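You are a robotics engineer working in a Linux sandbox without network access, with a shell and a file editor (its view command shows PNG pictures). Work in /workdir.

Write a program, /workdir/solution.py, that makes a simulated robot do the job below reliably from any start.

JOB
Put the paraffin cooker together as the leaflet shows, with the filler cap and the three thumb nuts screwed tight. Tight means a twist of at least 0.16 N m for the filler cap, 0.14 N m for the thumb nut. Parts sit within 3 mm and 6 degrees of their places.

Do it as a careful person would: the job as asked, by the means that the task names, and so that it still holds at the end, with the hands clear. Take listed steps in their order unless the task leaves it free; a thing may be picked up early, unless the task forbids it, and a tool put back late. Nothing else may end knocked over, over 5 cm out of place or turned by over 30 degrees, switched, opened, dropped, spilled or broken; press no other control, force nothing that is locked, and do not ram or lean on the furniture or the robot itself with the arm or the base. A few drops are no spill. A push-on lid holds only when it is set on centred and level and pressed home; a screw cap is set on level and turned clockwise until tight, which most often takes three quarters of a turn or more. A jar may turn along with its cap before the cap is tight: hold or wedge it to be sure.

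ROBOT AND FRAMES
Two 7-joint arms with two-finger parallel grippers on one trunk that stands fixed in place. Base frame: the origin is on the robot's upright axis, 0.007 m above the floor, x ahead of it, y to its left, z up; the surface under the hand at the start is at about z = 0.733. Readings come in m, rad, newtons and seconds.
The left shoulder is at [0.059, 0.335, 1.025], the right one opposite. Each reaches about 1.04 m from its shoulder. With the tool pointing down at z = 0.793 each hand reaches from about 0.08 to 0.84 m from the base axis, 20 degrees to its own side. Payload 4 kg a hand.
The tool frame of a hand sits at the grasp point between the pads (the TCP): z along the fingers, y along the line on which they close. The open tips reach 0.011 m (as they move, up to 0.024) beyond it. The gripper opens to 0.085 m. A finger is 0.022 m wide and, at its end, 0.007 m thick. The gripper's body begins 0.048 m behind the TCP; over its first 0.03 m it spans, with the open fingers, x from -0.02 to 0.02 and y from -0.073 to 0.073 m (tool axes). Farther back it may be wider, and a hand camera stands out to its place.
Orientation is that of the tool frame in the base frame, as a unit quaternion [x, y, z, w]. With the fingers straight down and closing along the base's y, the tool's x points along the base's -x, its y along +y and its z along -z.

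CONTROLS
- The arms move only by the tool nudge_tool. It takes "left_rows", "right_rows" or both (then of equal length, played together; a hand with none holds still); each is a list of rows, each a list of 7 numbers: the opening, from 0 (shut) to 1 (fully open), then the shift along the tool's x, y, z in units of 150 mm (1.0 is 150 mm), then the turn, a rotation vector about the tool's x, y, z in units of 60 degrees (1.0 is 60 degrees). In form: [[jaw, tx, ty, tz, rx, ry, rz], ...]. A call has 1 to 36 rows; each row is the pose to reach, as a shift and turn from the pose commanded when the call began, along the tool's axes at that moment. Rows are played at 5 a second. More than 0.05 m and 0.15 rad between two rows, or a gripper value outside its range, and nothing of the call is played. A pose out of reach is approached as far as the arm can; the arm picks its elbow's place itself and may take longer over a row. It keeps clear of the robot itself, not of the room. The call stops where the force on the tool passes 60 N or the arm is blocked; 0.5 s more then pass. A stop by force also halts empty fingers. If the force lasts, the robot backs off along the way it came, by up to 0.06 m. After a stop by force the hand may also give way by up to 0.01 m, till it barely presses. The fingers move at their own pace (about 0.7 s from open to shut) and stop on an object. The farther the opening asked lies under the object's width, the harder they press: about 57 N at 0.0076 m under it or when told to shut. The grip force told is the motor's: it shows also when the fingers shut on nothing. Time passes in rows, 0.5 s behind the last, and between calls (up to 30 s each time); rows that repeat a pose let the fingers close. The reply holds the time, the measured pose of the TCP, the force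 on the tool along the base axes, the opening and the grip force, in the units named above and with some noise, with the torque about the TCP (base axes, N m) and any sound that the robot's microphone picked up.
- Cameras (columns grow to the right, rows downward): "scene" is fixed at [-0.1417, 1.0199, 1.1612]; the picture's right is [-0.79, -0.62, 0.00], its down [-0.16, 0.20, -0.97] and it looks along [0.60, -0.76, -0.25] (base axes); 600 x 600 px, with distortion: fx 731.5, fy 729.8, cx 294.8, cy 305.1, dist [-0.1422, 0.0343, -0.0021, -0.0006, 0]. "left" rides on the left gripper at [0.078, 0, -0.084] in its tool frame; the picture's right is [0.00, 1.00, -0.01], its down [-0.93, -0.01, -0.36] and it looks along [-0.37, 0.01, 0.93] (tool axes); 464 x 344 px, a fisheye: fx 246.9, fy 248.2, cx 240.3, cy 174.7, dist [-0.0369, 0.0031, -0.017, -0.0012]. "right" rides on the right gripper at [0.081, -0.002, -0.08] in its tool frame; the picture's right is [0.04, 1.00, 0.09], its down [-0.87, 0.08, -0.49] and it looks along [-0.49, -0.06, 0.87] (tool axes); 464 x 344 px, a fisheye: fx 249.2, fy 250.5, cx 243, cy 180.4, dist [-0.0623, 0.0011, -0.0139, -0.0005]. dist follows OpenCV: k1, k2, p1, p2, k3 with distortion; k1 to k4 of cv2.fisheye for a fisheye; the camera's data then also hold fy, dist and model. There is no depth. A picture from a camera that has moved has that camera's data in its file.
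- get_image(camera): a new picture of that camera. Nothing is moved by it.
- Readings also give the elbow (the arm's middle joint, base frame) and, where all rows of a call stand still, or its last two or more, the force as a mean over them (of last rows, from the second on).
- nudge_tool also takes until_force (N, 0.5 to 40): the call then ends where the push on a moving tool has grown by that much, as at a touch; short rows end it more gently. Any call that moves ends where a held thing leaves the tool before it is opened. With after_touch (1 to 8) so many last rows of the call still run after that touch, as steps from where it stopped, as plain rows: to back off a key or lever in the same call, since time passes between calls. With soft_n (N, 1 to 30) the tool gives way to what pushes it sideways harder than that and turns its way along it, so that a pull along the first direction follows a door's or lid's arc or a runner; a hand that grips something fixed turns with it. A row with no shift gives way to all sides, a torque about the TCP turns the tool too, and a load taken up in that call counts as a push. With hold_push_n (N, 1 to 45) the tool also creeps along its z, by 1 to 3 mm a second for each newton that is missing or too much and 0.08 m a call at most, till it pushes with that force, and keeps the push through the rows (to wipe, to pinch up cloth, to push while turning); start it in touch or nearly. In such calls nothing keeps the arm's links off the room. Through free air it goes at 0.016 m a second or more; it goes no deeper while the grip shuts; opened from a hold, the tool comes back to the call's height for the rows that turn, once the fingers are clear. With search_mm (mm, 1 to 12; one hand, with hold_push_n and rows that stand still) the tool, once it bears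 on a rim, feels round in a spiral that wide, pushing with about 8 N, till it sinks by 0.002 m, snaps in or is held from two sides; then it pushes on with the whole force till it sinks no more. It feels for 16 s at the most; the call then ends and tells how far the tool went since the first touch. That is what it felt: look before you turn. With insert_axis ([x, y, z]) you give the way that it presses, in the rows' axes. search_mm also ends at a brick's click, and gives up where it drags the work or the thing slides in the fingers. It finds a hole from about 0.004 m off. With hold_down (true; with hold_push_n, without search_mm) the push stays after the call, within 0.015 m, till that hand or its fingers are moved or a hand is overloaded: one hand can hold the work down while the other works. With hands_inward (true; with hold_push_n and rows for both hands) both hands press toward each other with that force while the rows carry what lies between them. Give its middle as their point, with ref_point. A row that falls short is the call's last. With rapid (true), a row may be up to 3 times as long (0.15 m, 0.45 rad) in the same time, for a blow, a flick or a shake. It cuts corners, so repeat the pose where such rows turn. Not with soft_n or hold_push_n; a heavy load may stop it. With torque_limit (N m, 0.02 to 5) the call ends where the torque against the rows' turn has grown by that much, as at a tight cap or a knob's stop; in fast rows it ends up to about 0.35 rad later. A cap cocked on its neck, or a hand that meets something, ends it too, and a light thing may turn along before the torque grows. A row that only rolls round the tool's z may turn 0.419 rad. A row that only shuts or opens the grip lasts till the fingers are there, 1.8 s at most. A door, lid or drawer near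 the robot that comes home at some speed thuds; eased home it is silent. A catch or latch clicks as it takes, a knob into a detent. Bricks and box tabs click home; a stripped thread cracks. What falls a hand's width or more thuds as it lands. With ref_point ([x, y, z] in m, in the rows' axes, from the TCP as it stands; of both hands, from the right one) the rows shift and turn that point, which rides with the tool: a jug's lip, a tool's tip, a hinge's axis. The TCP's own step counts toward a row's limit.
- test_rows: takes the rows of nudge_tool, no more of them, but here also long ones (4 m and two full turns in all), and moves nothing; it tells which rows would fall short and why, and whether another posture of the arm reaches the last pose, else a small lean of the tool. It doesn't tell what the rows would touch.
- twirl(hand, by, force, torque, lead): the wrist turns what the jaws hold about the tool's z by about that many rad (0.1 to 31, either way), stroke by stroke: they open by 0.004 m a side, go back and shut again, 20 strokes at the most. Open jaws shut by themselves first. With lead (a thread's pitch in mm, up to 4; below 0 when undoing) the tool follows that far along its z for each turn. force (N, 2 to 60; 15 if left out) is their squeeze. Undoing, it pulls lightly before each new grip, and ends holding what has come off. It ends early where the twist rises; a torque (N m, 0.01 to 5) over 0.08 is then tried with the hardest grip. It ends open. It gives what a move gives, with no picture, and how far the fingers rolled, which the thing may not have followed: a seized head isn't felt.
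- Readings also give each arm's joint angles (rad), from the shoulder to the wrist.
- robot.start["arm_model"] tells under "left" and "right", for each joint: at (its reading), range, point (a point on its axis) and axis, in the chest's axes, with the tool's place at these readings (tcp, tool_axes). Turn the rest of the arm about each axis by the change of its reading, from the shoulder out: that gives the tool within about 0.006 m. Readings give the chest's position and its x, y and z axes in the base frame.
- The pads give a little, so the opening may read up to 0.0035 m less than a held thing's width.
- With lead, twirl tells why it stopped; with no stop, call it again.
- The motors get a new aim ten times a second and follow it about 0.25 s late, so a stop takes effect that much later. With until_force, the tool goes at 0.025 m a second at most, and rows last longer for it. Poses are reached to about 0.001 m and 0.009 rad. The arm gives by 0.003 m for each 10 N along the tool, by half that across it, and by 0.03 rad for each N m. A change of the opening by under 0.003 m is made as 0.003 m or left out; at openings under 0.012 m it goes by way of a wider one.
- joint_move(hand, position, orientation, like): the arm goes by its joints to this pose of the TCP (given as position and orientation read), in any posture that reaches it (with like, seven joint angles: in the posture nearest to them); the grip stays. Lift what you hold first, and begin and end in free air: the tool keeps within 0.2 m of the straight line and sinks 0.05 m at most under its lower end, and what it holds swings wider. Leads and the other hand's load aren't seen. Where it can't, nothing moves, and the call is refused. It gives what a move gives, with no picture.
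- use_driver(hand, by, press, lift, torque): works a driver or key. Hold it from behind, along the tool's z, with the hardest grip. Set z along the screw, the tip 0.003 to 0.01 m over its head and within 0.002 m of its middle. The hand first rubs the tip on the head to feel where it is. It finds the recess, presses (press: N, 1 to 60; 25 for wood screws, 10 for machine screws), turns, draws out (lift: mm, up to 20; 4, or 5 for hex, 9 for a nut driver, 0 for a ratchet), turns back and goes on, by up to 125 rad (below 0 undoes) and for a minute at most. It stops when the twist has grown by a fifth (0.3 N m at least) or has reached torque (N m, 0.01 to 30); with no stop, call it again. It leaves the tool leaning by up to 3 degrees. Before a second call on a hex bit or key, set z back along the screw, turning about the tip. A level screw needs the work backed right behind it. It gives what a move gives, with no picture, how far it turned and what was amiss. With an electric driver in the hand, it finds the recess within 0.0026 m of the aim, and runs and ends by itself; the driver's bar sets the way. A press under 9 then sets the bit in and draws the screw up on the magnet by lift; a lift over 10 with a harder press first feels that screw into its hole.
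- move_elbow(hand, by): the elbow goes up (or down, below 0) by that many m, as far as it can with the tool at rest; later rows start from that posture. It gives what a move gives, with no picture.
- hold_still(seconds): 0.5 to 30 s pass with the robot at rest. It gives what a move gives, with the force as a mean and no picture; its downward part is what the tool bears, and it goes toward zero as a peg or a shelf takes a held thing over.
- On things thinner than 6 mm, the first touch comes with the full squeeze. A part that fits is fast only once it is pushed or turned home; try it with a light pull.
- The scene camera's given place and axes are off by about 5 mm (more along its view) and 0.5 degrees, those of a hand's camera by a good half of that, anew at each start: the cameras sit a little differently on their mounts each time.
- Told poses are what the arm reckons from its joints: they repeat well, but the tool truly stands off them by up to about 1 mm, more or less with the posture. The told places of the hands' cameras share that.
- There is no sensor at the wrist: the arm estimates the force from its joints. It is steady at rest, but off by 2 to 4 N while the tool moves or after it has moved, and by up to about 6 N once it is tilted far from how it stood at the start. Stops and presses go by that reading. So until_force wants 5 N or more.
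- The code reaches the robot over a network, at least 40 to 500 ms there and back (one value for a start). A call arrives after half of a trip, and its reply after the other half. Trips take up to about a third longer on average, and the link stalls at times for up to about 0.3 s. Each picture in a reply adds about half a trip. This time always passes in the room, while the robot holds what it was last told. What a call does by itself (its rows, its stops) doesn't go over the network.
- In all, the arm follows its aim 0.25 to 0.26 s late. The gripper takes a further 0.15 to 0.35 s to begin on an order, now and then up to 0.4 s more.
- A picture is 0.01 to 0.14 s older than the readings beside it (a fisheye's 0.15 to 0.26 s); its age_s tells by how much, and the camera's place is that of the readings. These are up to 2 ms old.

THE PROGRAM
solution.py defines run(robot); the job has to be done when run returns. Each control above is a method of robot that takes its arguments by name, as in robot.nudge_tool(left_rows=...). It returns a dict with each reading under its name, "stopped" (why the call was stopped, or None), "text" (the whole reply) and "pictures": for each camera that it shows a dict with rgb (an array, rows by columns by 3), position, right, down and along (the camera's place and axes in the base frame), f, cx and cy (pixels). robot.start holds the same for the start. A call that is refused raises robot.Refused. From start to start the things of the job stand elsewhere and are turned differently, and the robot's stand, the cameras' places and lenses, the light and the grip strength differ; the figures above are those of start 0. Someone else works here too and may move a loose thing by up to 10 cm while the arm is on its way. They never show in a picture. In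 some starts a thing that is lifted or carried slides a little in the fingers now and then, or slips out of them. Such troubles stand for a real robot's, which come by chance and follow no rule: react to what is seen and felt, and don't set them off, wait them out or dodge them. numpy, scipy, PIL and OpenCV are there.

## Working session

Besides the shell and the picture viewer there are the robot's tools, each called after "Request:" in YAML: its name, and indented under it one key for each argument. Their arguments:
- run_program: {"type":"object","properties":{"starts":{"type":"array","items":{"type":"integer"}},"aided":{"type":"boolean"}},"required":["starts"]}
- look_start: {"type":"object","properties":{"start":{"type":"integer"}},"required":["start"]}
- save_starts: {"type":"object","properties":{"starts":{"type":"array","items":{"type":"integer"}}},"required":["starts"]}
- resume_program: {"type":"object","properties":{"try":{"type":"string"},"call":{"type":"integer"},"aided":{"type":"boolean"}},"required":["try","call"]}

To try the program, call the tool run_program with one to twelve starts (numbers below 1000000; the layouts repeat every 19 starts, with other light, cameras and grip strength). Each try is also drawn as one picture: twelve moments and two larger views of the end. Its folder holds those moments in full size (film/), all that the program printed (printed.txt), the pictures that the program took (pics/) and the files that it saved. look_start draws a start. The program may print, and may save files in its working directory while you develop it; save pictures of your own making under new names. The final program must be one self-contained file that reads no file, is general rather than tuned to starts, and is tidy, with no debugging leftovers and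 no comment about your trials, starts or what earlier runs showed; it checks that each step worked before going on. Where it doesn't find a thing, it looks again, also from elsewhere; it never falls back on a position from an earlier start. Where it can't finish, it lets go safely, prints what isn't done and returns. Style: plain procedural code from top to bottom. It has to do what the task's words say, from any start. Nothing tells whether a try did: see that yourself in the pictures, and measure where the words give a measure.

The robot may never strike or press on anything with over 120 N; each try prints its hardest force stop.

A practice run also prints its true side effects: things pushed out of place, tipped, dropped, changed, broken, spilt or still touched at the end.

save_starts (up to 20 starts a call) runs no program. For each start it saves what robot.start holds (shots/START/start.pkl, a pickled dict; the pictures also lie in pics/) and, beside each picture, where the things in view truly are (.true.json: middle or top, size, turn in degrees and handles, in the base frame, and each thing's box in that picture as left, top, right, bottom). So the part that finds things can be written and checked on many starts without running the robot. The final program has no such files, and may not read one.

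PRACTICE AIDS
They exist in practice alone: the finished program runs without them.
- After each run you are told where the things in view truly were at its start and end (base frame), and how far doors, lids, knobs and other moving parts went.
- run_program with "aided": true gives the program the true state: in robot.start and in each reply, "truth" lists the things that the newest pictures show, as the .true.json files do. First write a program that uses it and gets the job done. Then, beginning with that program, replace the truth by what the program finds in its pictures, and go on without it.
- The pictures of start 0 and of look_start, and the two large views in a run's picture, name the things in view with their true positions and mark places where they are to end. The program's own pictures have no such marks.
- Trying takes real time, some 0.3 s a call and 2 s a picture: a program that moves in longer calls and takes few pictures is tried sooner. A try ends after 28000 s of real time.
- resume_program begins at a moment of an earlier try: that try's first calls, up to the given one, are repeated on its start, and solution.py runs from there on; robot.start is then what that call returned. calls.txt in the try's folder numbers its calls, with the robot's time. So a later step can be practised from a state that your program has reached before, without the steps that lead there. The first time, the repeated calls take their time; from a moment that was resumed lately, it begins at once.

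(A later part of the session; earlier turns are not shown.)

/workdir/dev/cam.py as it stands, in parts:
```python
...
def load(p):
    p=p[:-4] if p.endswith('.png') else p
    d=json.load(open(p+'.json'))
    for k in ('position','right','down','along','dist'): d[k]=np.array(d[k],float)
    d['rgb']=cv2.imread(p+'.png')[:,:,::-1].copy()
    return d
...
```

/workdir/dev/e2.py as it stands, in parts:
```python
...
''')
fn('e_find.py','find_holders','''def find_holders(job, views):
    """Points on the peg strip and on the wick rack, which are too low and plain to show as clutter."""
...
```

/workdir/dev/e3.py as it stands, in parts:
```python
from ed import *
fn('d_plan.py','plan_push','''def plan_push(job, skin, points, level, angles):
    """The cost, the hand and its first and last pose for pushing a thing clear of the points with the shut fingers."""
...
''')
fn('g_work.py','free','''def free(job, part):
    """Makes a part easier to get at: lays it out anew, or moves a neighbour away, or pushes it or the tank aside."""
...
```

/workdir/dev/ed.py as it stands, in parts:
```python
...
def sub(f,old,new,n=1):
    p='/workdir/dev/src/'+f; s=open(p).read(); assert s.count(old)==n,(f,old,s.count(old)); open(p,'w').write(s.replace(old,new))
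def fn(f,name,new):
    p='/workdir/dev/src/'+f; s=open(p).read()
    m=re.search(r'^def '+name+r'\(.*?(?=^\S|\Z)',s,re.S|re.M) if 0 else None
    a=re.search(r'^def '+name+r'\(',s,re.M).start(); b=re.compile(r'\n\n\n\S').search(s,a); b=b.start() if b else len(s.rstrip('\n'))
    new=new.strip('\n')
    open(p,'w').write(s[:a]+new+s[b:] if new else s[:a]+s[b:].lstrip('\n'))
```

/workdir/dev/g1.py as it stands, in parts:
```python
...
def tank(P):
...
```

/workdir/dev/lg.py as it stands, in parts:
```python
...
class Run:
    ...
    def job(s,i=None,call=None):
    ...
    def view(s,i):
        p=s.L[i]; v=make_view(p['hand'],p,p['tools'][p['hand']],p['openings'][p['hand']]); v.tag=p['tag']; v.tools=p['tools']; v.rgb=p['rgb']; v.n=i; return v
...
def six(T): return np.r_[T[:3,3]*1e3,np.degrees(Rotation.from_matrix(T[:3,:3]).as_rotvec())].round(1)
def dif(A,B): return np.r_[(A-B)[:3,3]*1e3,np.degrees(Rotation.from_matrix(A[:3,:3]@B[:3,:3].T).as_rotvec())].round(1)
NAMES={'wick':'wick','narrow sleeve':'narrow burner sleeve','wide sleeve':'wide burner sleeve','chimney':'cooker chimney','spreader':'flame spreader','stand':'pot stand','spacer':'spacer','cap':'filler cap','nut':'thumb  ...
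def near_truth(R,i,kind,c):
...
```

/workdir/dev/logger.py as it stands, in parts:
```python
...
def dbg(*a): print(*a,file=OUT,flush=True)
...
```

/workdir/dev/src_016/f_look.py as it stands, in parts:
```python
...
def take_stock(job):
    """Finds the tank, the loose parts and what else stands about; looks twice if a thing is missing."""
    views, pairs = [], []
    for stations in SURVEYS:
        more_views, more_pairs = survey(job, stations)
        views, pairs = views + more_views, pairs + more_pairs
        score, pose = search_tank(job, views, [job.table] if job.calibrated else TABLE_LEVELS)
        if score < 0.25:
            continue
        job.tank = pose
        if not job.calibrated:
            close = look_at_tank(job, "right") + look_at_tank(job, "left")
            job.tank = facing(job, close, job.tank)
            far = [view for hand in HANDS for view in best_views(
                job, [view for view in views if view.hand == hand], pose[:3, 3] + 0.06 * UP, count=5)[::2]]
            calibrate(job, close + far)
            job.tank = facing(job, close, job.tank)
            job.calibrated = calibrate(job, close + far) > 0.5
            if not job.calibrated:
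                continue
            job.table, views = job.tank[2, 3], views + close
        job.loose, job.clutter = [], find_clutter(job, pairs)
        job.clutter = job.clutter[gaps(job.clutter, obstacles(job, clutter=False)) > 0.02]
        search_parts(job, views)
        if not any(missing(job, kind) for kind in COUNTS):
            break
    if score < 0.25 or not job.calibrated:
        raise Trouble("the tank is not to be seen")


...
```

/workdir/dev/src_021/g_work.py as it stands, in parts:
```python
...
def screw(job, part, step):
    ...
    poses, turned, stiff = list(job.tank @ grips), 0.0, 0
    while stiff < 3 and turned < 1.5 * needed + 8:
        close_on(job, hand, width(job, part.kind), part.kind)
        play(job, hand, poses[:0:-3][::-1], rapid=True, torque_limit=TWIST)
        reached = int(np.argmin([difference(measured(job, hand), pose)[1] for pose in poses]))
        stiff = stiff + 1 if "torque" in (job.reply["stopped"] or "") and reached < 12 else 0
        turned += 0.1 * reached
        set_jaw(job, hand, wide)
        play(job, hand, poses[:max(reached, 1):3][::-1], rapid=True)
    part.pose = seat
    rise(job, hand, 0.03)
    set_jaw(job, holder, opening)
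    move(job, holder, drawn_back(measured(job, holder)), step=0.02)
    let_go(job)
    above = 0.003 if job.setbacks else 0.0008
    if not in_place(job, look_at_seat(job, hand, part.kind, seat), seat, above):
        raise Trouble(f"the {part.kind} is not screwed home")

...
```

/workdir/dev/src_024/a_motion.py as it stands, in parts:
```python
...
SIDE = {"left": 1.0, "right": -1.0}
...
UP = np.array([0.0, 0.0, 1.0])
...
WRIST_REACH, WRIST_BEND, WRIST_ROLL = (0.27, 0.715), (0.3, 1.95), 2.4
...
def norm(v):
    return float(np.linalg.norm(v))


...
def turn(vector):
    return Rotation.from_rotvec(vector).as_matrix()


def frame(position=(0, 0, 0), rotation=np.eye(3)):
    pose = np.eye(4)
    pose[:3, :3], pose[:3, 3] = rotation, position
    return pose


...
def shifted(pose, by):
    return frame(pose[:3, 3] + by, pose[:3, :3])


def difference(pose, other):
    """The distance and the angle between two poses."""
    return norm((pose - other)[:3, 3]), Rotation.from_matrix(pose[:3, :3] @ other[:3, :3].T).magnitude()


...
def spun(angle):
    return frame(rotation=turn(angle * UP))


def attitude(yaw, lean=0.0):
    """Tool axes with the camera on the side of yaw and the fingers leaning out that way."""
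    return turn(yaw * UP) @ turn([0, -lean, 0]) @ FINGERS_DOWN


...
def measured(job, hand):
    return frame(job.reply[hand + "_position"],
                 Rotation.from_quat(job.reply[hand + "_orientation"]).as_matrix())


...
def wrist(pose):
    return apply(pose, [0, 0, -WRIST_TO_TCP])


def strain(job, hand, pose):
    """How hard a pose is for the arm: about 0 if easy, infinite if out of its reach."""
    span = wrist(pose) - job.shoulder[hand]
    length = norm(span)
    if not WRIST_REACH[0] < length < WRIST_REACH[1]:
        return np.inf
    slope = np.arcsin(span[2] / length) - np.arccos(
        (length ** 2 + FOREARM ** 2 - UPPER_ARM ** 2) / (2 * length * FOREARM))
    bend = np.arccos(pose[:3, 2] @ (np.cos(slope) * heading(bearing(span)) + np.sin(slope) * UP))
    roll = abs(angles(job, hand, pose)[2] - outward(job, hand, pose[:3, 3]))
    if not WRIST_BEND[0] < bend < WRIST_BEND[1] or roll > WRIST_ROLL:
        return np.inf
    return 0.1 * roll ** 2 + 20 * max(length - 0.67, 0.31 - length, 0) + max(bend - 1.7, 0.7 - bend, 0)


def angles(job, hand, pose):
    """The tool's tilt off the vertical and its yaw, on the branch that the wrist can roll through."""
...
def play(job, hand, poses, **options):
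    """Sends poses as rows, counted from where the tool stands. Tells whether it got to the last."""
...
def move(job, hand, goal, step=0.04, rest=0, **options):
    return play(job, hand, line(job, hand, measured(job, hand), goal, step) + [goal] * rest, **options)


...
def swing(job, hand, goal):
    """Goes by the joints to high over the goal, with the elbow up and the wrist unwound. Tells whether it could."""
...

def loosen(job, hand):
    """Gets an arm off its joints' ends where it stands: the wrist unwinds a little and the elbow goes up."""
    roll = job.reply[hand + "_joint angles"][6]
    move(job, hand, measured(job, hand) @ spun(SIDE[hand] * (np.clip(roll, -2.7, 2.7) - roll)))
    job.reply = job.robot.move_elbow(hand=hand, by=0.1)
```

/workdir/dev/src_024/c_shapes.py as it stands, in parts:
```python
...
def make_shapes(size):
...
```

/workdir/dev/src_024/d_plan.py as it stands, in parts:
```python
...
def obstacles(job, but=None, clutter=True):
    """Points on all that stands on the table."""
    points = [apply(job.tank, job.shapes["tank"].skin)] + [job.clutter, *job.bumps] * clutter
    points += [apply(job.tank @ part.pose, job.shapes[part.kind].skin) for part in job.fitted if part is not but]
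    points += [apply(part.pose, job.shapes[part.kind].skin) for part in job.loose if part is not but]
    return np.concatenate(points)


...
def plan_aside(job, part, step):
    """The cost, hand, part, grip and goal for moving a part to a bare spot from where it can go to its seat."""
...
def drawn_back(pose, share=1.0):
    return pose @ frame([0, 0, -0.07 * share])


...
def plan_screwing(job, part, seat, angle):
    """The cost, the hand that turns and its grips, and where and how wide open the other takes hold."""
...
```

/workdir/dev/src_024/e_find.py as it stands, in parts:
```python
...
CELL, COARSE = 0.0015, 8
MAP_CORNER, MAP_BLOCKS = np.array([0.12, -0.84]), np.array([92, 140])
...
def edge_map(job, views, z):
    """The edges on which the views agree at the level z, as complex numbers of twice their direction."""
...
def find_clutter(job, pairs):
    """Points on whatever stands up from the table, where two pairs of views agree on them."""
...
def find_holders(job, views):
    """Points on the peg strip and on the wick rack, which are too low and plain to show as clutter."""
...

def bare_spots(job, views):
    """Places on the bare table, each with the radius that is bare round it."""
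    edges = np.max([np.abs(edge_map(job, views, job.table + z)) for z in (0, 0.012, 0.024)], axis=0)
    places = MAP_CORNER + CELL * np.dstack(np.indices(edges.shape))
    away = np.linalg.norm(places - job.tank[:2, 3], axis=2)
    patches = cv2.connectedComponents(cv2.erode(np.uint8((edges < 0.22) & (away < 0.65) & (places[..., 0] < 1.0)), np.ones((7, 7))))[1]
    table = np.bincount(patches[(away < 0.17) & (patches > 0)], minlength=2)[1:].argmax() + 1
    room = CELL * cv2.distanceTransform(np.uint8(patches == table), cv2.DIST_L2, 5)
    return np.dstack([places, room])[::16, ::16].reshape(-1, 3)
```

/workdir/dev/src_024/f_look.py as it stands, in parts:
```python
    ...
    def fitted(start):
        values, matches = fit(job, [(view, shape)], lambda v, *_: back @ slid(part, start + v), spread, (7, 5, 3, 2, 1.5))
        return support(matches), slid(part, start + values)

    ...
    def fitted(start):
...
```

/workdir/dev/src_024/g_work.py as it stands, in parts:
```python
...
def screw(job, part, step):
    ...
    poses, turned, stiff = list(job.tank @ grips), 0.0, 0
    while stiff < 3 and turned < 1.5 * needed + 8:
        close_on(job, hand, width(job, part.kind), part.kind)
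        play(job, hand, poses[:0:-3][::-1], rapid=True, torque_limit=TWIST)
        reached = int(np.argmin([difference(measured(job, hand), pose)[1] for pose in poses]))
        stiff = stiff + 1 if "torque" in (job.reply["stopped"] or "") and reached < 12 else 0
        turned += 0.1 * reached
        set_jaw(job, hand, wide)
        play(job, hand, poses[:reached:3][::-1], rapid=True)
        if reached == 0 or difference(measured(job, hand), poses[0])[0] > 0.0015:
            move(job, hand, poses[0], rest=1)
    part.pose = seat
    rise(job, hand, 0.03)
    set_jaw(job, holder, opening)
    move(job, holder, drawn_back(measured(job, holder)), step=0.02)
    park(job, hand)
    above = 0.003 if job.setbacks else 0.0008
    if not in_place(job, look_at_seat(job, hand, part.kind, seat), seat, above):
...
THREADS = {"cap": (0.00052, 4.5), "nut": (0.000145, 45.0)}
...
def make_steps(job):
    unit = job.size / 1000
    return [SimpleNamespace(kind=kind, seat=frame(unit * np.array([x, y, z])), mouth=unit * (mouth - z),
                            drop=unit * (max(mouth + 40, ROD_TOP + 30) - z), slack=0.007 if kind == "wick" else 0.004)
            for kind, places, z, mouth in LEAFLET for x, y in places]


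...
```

```bash
cd /workdir/dev; cat src/f_look.py
```

```text
# ---------------------------------------------------------------- looking

# Rows of camera stations over the table: x, height and lean.
SURVEYS = (((0.44, 0.33, 0.1), (0.58, 0.35, 0.4), (0.72, 0.44, 0.6)),
           ((0.38, 0.30, 0.1), (0.51, 0.31, 0.3), (0.64, 0.31, 0.45), (0.76, 0.33, 0.6)))
BEHIND_CAMERA = frame([-0.08, 0, 0.084])


def look_from(job, hand, pose):
    travel(job, hand, pose)
    return snapshot(job, hand)


def survey(job, stations):
    """Pictures of the whole table, and the pairs of them that were taken side by side."""
    views, pairs = [], []
    for hand in HANDS:
        park(job, OTHER[hand])
        job.jaw[hand] = FULL_OPENING
        for number, (x, above, lean) in enumerate(stations):
            row = [look_from(job, hand, frame([x, y, job.table + above], attitude(0, lean)) @ BEHIND_CAMERA)
                   for y in SIDE[hand] * np.linspace(0.55, 0.05, 6)[::(-1) ** number]]
            views += row
            pairs += zip(row, row[1:])
        if hand not in job.mount:
            mounts = np.array([inverse(view.read) @ view.told for view in views if view.hand == hand])
            job.mount[hand] = frame(np.median(mounts[:, :3, 3], axis=0),
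                                    Rotation.from_matrix(mounts[:, :3, :3]).mean().as_matrix())
    return views, pairs


def round_about(job, hand, point, rolls):
    """Poses with the fingers at a point, as nearly straight down as the arm can, and the wrist rolled by each angle."""
    yaw = outward(job, hand, point)
    over = min((frame(point - 0.1 * lean * heading(yaw), attitude(yaw, lean)) for lean in LEANS),
               key=lambda pose: strain(job, hand, shifted(pose, 0.04 * UP)) + 5 * pose[2, 2])
    return [over @ spun(roll) for roll in rolls]


def look_at_tank(job, hand):
    """Three pictures from over the tank, with the wrist rolled between them."""
    park(job, OTHER[hand])
    point = job.tank[:3, 3] + 0.22 * UP - 0.035 * heading(outward(job, hand, job.tank[:3, 3]))
    views = []
    for pose, opening in zip(round_about(job, hand, point, (-1.5, 0, 1.5)), (FULL_OPENING, 0.05, 0.02)):
        if not job.held[hand]:
            job.jaw[hand] = opening
        views.append(look_from(job, hand, pose))
    return views


def examine(job, part):
    """Takes a close look at what may be a part, and finds out how it rests."""
    shape, point = job.shapes[part.kind], middle(job, part)
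    hand = nearer_hand(point)
    park(job, OTHER[hand])
    job.jaw[hand] = FULL_OPENING
    asides = [0.07 * heading(outward(job, hand, point) + angle) for angle in np.radians(range(45, 360, 90))]
    views = with_hues([look_from(job, hand, overhead(job, hand, point, 0.15, aside)) for aside in asides])
    base = apply(part.pose, shape.skin)[:, 2].min() - job.table
    rests = [shifted(pose, (job.table + z) * UP)
             for z in FLOORS if abs(z - base) < 0.016 for group in stances(shape) for pose in group]
    for _ in range(3):
        places = (middle(job, part) + 0.0015 * job.chance.normal(size=(len(rests), 3))) * (1, 1, 0)
        size_up(job, views, part, [part.pose, *map(shifted, rests, places)], len(views), (7, 5, 3, 2, 1.5))
    part.score *= stands_out(job, views, part)


def search_parts(job, views):
    """Seeks all parts that are not on the cooker: the large ones first, doubtful and fallen ones from close by."""
    maps, kinds, parts = {}, list(COUNTS), []
    for group in (kinds[:6], kinds[6:]):
        parts += [part for kind in group if missing(job, kind) for part in laid_out(job, views, kind, maps)]
        for part in sorted(parts, key=lambda part: -part.score):
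            sure = part.score > LEAST_SUPPORT[part.kind] + 0.05 and part.kind not in job.dropped & set(THREADS)
            if sure and missing(job, part.kind) and has_room(job, part):
                note(job, part)
    maps, views = {}, with_hues(views)
    parts += [part for kind in kinds if missing(job, kind) for part in fallen(job, views, kind, maps)]
    for part in parts:
        part.score *= stands_out(job, views, part) / LEAST_SUPPORT[part.kind] if missing(job, part.kind) else 0
    parts = sorted((part for part in parts if part.score > 0.3), key=lambda part: part.score)
    for _ in range(10):
        parts = [part for part in parts if missing(job, part.kind) and has_room(job, part)]
        if parts:
            part = parts.pop()
            examine(job, part)
            if part.score > LEAST_SUPPORT[part.kind] * (1 - 0.05 * job.setbacks):
                note(job, part)


def take_stock(job):
    """Finds the tank, the loose parts and what else stands about; looks twice if a thing is missing."""
    views, pairs = [], []
    for stations in SURVEYS:
        more_views, more_pairs = survey(job, stations)
        views, pairs = views + more_views, pairs + more_pairs
        score, pose = search_tank(job, views, [job.table] if job.calibrated else TABLE_LEVELS)
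        if score < 0.25:
            continue
        job.tank = pose
        close = look_at_tank(job, "right")
        if job.calibrated:
            see_tank(job, "right", close)
        else:
            close += look_at_tank(job, "left")
            far = [view for hand in HANDS for view in best_views(
                job, [view for view in views if view.hand == hand], pose[:3, 3] + 0.06 * UP, count=5)[::2]]
            for _ in range(2):
                job.tank = facing(job, close, job.tank)
                job.calibrated = calibrate(job, close + far) > 0.5
            if not job.calibrated:
                continue
            job.table = job.tank[2, 3]
        views += close
        job.loose, job.clutter, job.spots = [], find_clutter(job, pairs), bare_spots(job, views)
        job.clutter = job.clutter[gaps(job.clutter, obstacles(job, clutter=False)) > 0.02]
        search_parts(job, views)
        job.clutter = np.concatenate([job.clutter, *find_holders(job, views)])
        if not any(missing(job, kind) for kind in COUNTS):
            break
    if score < 0.25 or not job.calibrated:
        raise Trouble("the tank is not to be seen")


def see_tank(job, hand, views):
    """Corrects the tank's pose by the views. Tells whether they show it about where it was."""
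    part, spread = job.held[hand], (0.003, 0.003, 0.0003, 0, 0, 0.02)
    blockers = placed_shape(job.shapes[part.kind], measured(job, hand) @ part.pose).solids if part else ()
    shape, marks, tries = cooker_shape(job), marks_shape(job, 0.02), []
    for x, y in [(0, 0), *around(0.006, range(0, 360, 60)), *around(0.012, range(0, 360, 30))]:
        guess = shifted(job.tank, (x, y, job.table - job.tank[2, 3]))
        tries.append(locate(job, views, shape, guess, spread, (6, 4, 3), blockers))
        if support(tries[-1][1]) > 1.4 * LEAST_SUPPORT["tank"]:
            break
    pose = max(tries, key=lambda result: support(result[1]))[0]
    pose = max((pose @ spun(angle) for angle in np.radians(range(-15, 16))),
               key=lambda turned: borne_out(job, views, marks, turned, blockers))
    pose, matches = locate(job, views, shape, pose, spread, (3, 2, 1.5), blockers)
    if support(matches) > LEAST_SUPPORT["tank"]:
        job.tank = pose
    return support(matches) > LEAST_SUPPORT["tank"]


def seek_tank(job, hand):
    views = look_at_tank(job, hand)
    score, pose = search_tank(job, views, [job.table])
    if score < LEAST_SUPPORT["tank"]:
        raise Trouble("the tank is no longer where it was")
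    job.tank = pose
    see_tank(job, hand, views)


def overhead(job, hand, point, above, aside=(0, 0, 0)):
    """A pose with the camera this far above and aside of the point, as nearly as the arm can, and the point in sight."""
    out, options = heading(outward(job, hand, point)), []
    for back in np.linspace(-0.5, 1, 16):
        eye = point + aside + above * (UP - back * out)
        for lean in (-0.3, -0.15, *LEANS):
            pose = frame(eye, attitude(bearing(out), lean)) @ BEHIND_CAMERA
            slant = lean + np.arctan((eye - point) @ out / above)
            if -0.2 < slant < 0.47:
                effort = max(strain(job, hand, shifted(pose, up * UP)) for up in (0, 0.04))
                options.append((20 * abs(back) + abs(slant - 0.4) + min(effort, 100), pose))
    return cheapest(options)[1]


def check_around(job, hand, point):
    """Looks whether the large things round a point still stand where they did."""
    view = look_from(job, hand, overhead(job, hand, point, 0.32))
    things = [(cooker_shape(job), job.tank, ())]
    things += [(job.shapes[part.kind], part.pose, standing(job, part)) for part in job.loose]
    for shape, pose, blockers in things:
        if girth(shape) > 0.02 and norm((pose[:3, 3] - point)[:2]) < 0.2 + girth(shape):
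            found, matches = locate(job, [view], shape, pose, (0.002, 0.002, 0.001, 0, 0, 0.02), (3, 2), blockers)
            if matches[0] and matches[0].share > 0.5 and support(matches) < 0.55 * LEAST_SUPPORT[shape.name]:
                raise Trouble(f"the {shape.name} is no longer where it was")


def see_loose(job, part, views):
    """Corrects a loose part's pose by close views."""
    spread = (0.003, 0.003, 0.002, *freedom(part))
    views, share = (views, 0.85) if upright(part.pose) else (with_hues(views), 0.5)
    part.pose, matches = locate(job, views, job.shapes[part.kind], part.pose, spread, (5, 4, 3, 2, 1.5),
                                standing(job, part))
    if min(support(matches), 1.3 * support(matches[-1:]) if matches[-1] else 1) < share * LEAST_SUPPORT[part.kind]:
        raise Trouble(f"the {part.kind} is no longer where it was")


def slid(part, values):
    """The held part's pose in the tool's axes after a shift and a turn about the middle of the pads."""
    pads = frame(0.017 * UP)
    return nudged(pads, values) @ inverse(pads) @ part.pose


def leeway(kind):
    """How far a held part may slide and swing; it does not leave the pads."""
    slack = 8 if GRIPS[kind][1] else 1
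    return np.array([0.003, 0.0003, 0.003, 0.006 * slack, 0.06, 0.006 * slack])


def see_held(job, hand, view):
    """Tells whether the part sits in the fingers as it is thought to. A large one is followed where it swings."""
    part, back = job.held[hand], inverse(job.mount[hand] @ job.fix[hand])
    shape, least, spread = job.shapes[part.kind], LEAST_SUPPORT[part.kind], leeway(part.kind)
    if girth(shape) < 0.04:
        return abs(max(np.arange(-0.01, 0.0101, 0.0005), key=lambda x: support(
            [match_edges(job, view, shape, back @ shifted(part.pose, (x, 0, 0)), 2.0)]))) < 0.0022

    def fitted(start):
        values, matches = fit(job, [(view, shape)], lambda v, *_: back @ slid(part, start + v), spread, (7, 5, 3, 2, 1.5))
        return support(matches), slid(part, start + values)

    score, found = fitted(np.zeros(6))
    if score < 1.5 * least:
        tries = [fitted(start) for start in 1.5 * spread * job.chance.normal(size=(60, 6))]
        score, found = max(tries + [(score + 0.06, found)], key=lambda result: result[0])
    if score > least:
        part.pose = found
    return score > least


def see_shown(job, part, views, holders):
    """Corrects how a part sits in the fingers by the other hand's views of it, with the tool at these poses."""
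    spot, spread = holders[0][:3, 3], leeway(part.kind)
    holder = {id(view): pose for view, pose in zip(views, holders)}

    def fitted(start):
        def place(values, view, _):
            error = nudged(frame(spot), values[6:]) @ frame(-spot)
            return inverse(camera(job, view)) @ error @ holder[id(view)] @ slid(part, values[:6])
        values, matches = fit(job, [(view, job.shapes[part.kind]) for view in views], place,
                              [*spread, 0.001, 0.001, 0.0001, 0.005, 0.005, 0.005], (7, 5, 3, 2, 1.5),
                              start=np.append(start, np.zeros(6)))
        return evidence(matches), support(matches), slid(part, values[:6])

    starts = [np.zeros(6), *(1.5 * spread * job.chance.normal(size=(60, 6)))]
    _, score, found = max(map(fitted, starts), key=lambda result: result[0])
    if score < 0.3:
        raise Trouble(f"the {part.kind} does not sit in the fingers as it should")
    part.pose = found


def inspect(job, hand):
    """Shows the held part to the other hand's camera, from two sides, unless the fingers would hide it."""
    part, other = job.held[hand], OTHER[hand]
    if height(job.shapes[part.kind]) < 0.02:
        return
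    spot, yaw = np.array([0.42, 0, 1.14]), SIDE[hand] * np.pi / 2
    reach = np.hypot(*apply(part.pose, job.shapes[part.kind].skin)[:, :2].T).max()
    views, holders = [], []
    for roll in (0.1, 2.95):
        travel(job, hand, frame(spot, attitude(-SIDE[hand] * roll)))
        if not views:
            job.jaw[other] = FULL_OPENING
            travel(job, other, frame(spot - (reach + 0.05) * heading(yaw) - 0.085 * UP, attitude(yaw, 1.8)))
        views.append(snapshot(job, other))
        holders.append(measured(job, hand))
        mask_fingers(job, views[-1], clear_mask(job, views[-1]), holders[-1], job.reply[hand + "_opening"])
    park(job, other)
    see_shown(job, part, views, holders)
```

```bash
cd /workdir/dev; cat > q3.py <<'E'
from lg import *
import glob,os,gc
ims=[]
for d in sorted(glob.glob('/workdir/runs/02[014]_*')):
    if not os.path.exists(d+'/log.pkl'): continue
    try: L,ex=pickle.load(open(d+'/log.pkl','rb'))
    except Exception as e: print(d,e); continue
    ks=sorted(ex['states']); out=[]; last=None
    for k in ks:
        s=pickle.loads(ex['states'][k]); sp=s['spots']
        if len(sp) and (last is None or not np.array_equal(sp,last)):
            out.append(((sp[:,2]>0).sum(),(sp[:,2]>0.065).sum())); last=sp
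    print(d[-13:],[(int(a),int(b)) for a,b in out]); del L,ex; gc.collect()
E
python q3.py
```

```text
/020_start100 [(666, 106), (679, 117), (835, 326), (832, 325), (861, 363), (875, 362)]
/020_start101 [(741, 169), (922, 397), (922, 399), (920, 398), (922, 397), (922, 397), (921, 394), (928, 400), (919, 399), (921, 408), (925, 407), (924, 401)]
/020_start102 [(697, 90), (709, 106), (724, 111), (886, 345)]
/020_start103 [(783, 125)]
/020_start104 [(764, 138), (989, 474), (986, 470), (986, 471), (989, 473), (993, 469), (989, 471), (989, 469), (991, 474), (991, 474)]
/020_start106 [(810, 156)]
/020_start110 [(782, 153), (958, 425)]
/020_start113 [(739, 71), (899, 446), (898, 444)]
s/020_start95 [(425, 51), (282, 37)]
s/020_start96 [(811, 112), (1017, 459), (1022, 456), (1019, 459)]
s/020_start97 [(773, 92)]
s/020_start99 [(634, 30), (624, 28), (807, 275)]
/021_start115 [(701, 88)]
/021_start117 [(682, 69)]
/021_start119 [(649, 70), (829, 328)]
/021_start123 [(559, 111), (683, 259), (686, 265)]
/021_start125 [(780, 63), (795, 158), (795, 156), (828, 209)]
/021_start127 [(609, 93), (605, 80)]
/021_start132 [(740, 66), (755, 113), (769, 146), (769, 145), (761, 134), (767, 146), (762, 143)]
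/024_start114 [(238, 13)]
/024_start116 [(740, 81)]
/024_start118 [(626, 28)]
/024_start120 [(725, 158), (846, 306)]
/024_start121 [(690, 87)]
/024_start122 [(788, 131)]
/024_start124 [(736, 123), (899, 434)]
/024_start126 [(733, 150), (867, 333)]
/024_start129 [(35, 0), (39, 0), (39, 0), (39, 0), (42, 0), (41, 0)]
/024_start130 [(671, 39), (679, 44), (807, 238), (864, 391)]
/024_start131 [(677, 91), (692, 79), (756, 195)]
```

```bash
cd /workdir/dev; cat > q4.py <<'E'
from lg import *
import gc
ims=[]
for r in ['024_start129','024_start114','020_start95']:
    R=Run(r); k=sorted(R.ex['states'])[1]; job=R.job(call=k)
    views=[R.view(i) for i in range(42)]
    edges = np.max([np.abs(edge_map(job, views, job.table + z)) for z in (0, 0.012, 0.024)], axis=0)
    np.save(f'/tmp/edges_{r}.npy',edges); np.save(f'/tmp/tank_{r}.npy',job.tank)
    im=np.dstack([np.uint8(np.clip(edges*500,0,255))]*3); im[edges>0.22,2]=0
    ims.append(np.vstack([cv2.resize(im[::-1,::-1],None,fx=.55,fy=.55,interpolation=cv2.INTER_AREA),cv2.resize(views[28].rgb,(616,456))])); del R,views; gc.collect()
cv2.imwrite('/workdir/v/a.png',np.hstack(ims)[...,::-1])
E
python q4.py
```

```text
(no output)
```

View /workdir/v/a.png

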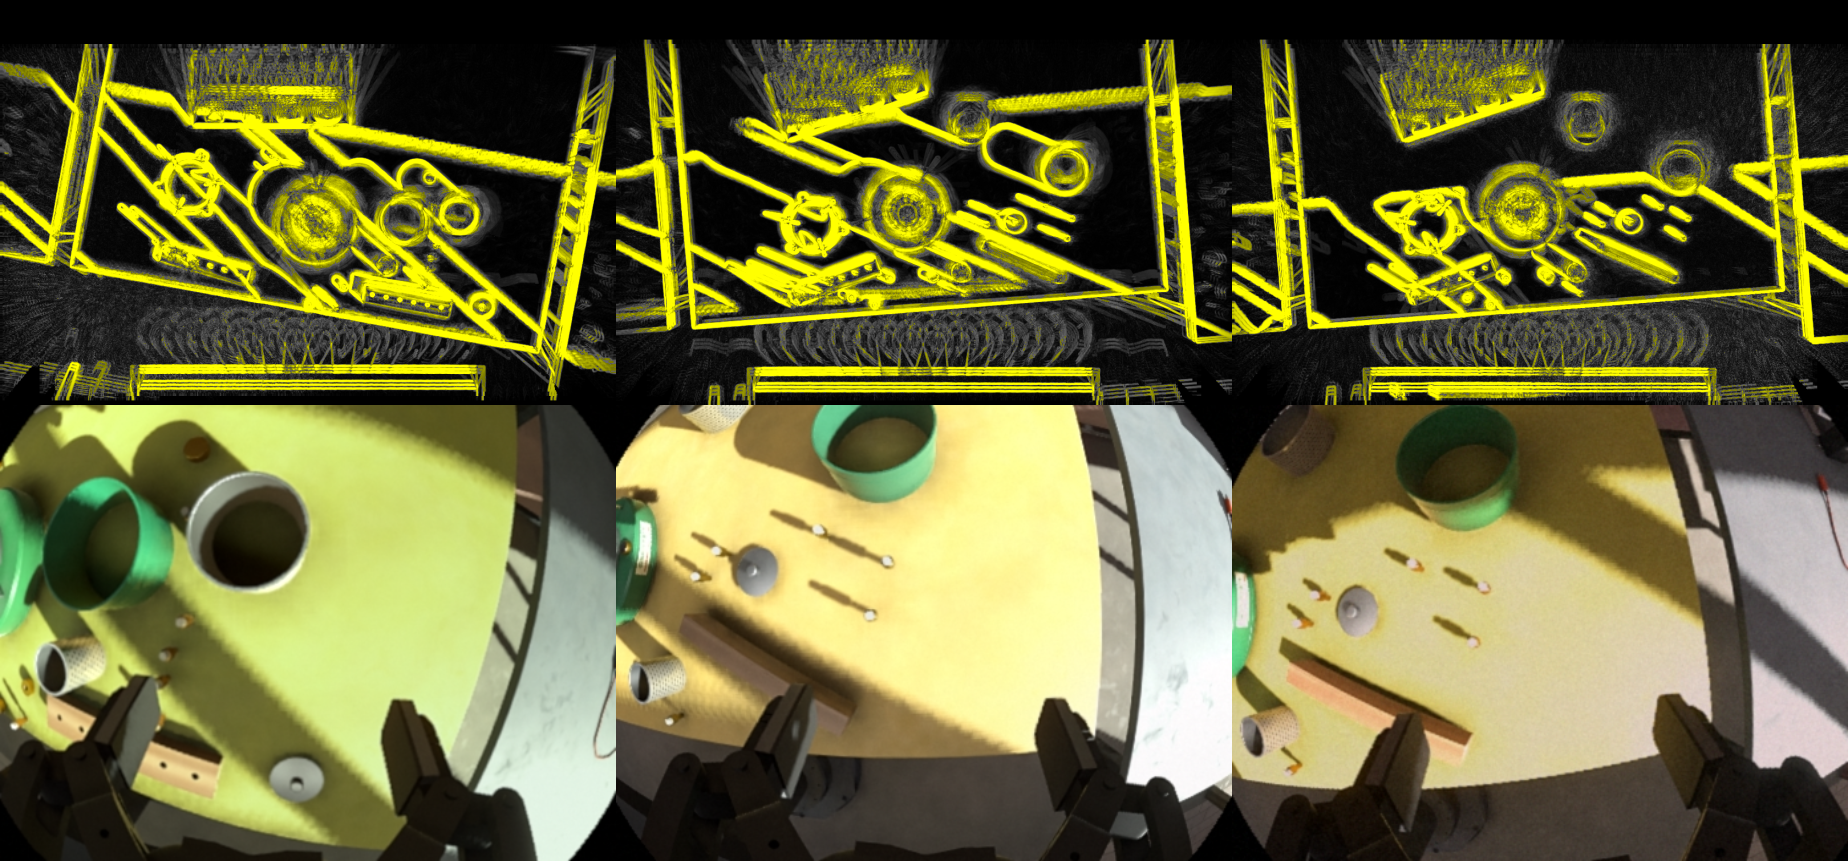

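```bash
cd /workdir/dev; cat ed.py; cat > e1.py <<'E'
from ed import *
fn('e_find.py','bare_spots','''def bare_spots(job, views):
    """Places on the table, each with the radius that is bare round it.

    Shadows cut the table into patches; those that reach in among the parts belong to it.
    """
    edges = np.max([np.abs(edge_map(job, views, job.table + z)) for z in (0, 0.012, 0.024)], axis=0)
    places = MAP_CORNER + CELL * np.dstack(np.indices(edges.shape))
    near = (np.linalg.norm(places - job.tank[:2, 3], axis=2) < 0.65) & (places[..., 0] < 1.0)
    patches = cv2.connectedComponents(cv2.erode(np.uint8((edges < 0.22) & near), np.ones((7, 7))))[1]
    known = np.concatenate([obstacles(job, clutter=False), job.spots[job.spots[:, 2] > 0.04]])
    hull = cv2.convexHull(np.int32((known[:, 1::-1] - MAP_CORNER[::-1]) / CELL))
    among = cv2.fillConvexPoly(np.zeros(edges.shape, np.uint8), hull, 1) * patches
    room = CELL * cv2.distanceTransform(np.uint8(np.isin(patches, among[among > 0])), cv2.DIST_L2, 5)
    return np.dstack([places, room])[::16, ::16].reshape(-1, 3)
''')
sub('f_look.py','''        job.loose, job.clutter, job.spots = [], find_clutter(job, pairs), bare_spots(job, views)
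''','''        job.loose, job.clutter = [], find_clutter(job, pairs)
''')
sub('f_look.py','''        job.clutter = np.concatenate([job.clutter, *find_holders(job, views)])
''','''        job.clutter, job.spots = np.concatenate([job.clutter, *find_holders(job, views)]), bare_spots(job, views)
''')
sub('g_work.py','''        play(job, hand, poses[:reached:3][::-1], rapid=True)
        if reached == 0 or difference(measured(job, hand), poses[0])[0] > 0.0015:''','''        play(job, hand, poses[:max(reached, 1):3][::-1], rapid=True)
        if difference(measured(job, hand), poses[0])[0] > 0.0015:''')
sub('a_motion.py','''    if not WRIST_REACH[0] < length < WRIST_REACH[1]:''','''    if not WRIST_REACH[0] < length < WRIST_REACH[1] or span[0] < 0:''')
sub('d_plan.py','''            loosen(job, hand)
''','''            loosen(job, hand)
            swing(job, hand, goal)
''')
fn('a_motion.py','loosen','''def loosen(job, hand):
    """Gets an arm off its limits where it stands: the hand straightens up and unwinds a little, the elbow goes up."""
    pose, roll = measured(job, hand), job.reply[hand + "_joint angles"][6]
    x, y, yaw = angles(job, hand, pose)
    pose = frame(pose[:3, 3], turn([0.75 * x, 0.75 * y, 0]) @ attitude(yaw))
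    move(job, hand, pose @ spun(SIDE[hand] * (np.clip(roll, -2.6, 2.6) - roll)), until_force=12)
    job.reply = job.robot.move_elbow(hand=hand, by=0.1)
''')
E
python e1.py
cat > q5.py <<'E'
from lg import *
import glob,os,gc
for d in sorted(glob.glob('/workdir/runs/02[014]_*')):
    if not os.path.exists(d+'/log.pkl'): continue
    txt=open(d+'/dbg.txt').read()
    calls=[int(l.split()[2]) for l in txt.split('\n') if l.startswith('== screw')]
    L,ex=pickle.load(open(d+'/log.pkl','rb')); out=[]
    for c in calls:
        job=NS(**pickle.loads(ex['states'][c])); job.shapes=make_shapes(job.size); job.bumps=[]; job.setbacks=0
        if job.tank[0,3]>0.53: continue
        part=job.fitted[-1]; step=make_steps(job)[len(job.fitted)-1]
        lead, needed = THREADS[part.kind]
        seat = shifted(step.seat, -job.size * lead * needed * UP)
        p=plan_screwing(job,part,seat,needed)
        out.append('%s %.1f n%d wx%.2f'%(part.kind,p[0],len(p[2]),wrist(drawn_back(job.tank@p[3]))[0]) if p[0]<np.inf else 'NONE')
    if out: print(d[-13:],job.tank[:2,3].round(2),out,flush=True)
    del L,ex; gc.collect()
E
python q5.py
```

```text
import re
def sub(f,old,new,n=1):
    p='/workdir/dev/src/'+f; s=open(p).read(); assert s.count(old)==n,(f,old,s.count(old)); open(p,'w').write(s.replace(old,new))
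def fn(f,name,new):
    p='/workdir/dev/src/'+f; s=open(p).read()
    m=re.search(r'^def '+name+r'\(.*?(?=^\S|\Z)',s,re.S|re.M) if 0 else None
    a=re.search(r'^def '+name+r'\(',s,re.M).start(); b=re.compile(r'\n\n\n\S').search(s,a); b=b.start() if b else len(s.rstrip('\n'))
    new=new.strip('\n')
    open(p,'w').write(s[:a]+new+s[b:] if new else s[:a]+s[b:].lstrip('\n'))
/020_start104 [ 0.47 -0.02] ['cap 2.6 n31 wx0.52', 'nut 3.9 n45 wx0.44', 'nut 3.9 n45 wx0.44', 'nut 3.9 n45 wx0.44', 'nut 3.9 n45 wx0.44', 'nut 3.9 n45 wx0.44', 'nut 3.9 n45 wx0.44', 'nut 4.0 n45 wx0.07', 'nut 4.1 n45 wx0.56']
/020_start113 [0.46 0.17] ['cap 3.0 n17 wx0.06', 'nut 4.2 n45 wx0.71', 'nut 4.2 n45 wx0.71', 'nut 4.4 n45 wx0.57', 'nut 4.2 n45 wx0.45']
/021_start123 [ 0.47 -0.02] ['cap 2.7 n31 wx0.53', 'nut 3.9 n45 wx0.44', 'nut 4.0 n45 wx0.07', 'nut 4.1 n45 wx0.55']
/021_start132 [0.47 0.17] ['cap 3.1 n17 wx0.06']
/024_start124 [0.43 0.07] ['cap 2.8 n31 wx0.46', 'nut 4.1 n45 wx0.39']
```

```bash
cd /workdir/dev; cat > q4.py <<'E'
from lg import *
import gc
ims=[]
for r,k in [('024_start129',308),('024_start114',0),('020_start95',0),('024_start118',0),('024_start124',0),('021_start123',0)]:
    R=Run(r); k=k or sorted(R.ex['states'])[1]; job=R.job(call=k)
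    views=[R.view(i) for i in range(42)]; job.spots=np.zeros((0,3))
    job.spots=bare_spots(job,views)
    edges = np.abs(edge_map(job, views, job.table))
    im=np.ascontiguousarray(np.dstack([np.uint8(np.clip(edges*500,0,255))]*3))
    for x,y,room in job.spots:
        if room>0: cv2.circle(im,(int((y-MAP_CORNER[1])/CELL),int((x-MAP_CORNER[0])/CELL)),4,(0,255,0) if room>0.065 else (255,0,0),-1)
    ims.append(cv2.resize(im[::-1,::-1],None,fx=.5,fy=.5,interpolation=cv2.INTER_AREA))
    if k==308:
        for other in job.loose:
            if other.kind in('chimney','wide sleeve'):
                step = next(step for step in make_steps(job)[len(job.fitted):] if step.kind == other.kind)
                p=plan_aside(job,other,step); print(other.kind,p[0],p[1],six(p[-1]))
    del R,views; gc.collect()
cv2.imwrite('/workdir/v/a.png',np.vstack([np.hstack(ims[:3]),np.hstack(ims[3:])])[...,::-1])
E
python q4.py
```

```text
wide sleeve 1.4552881707973393 right [ 528.  -576.   741.8   -0.    -0.  -132.4]
chimney 1.6026890969830179 right [ 648.  -576.   741.8   -0.    -0.  -116.9]
```

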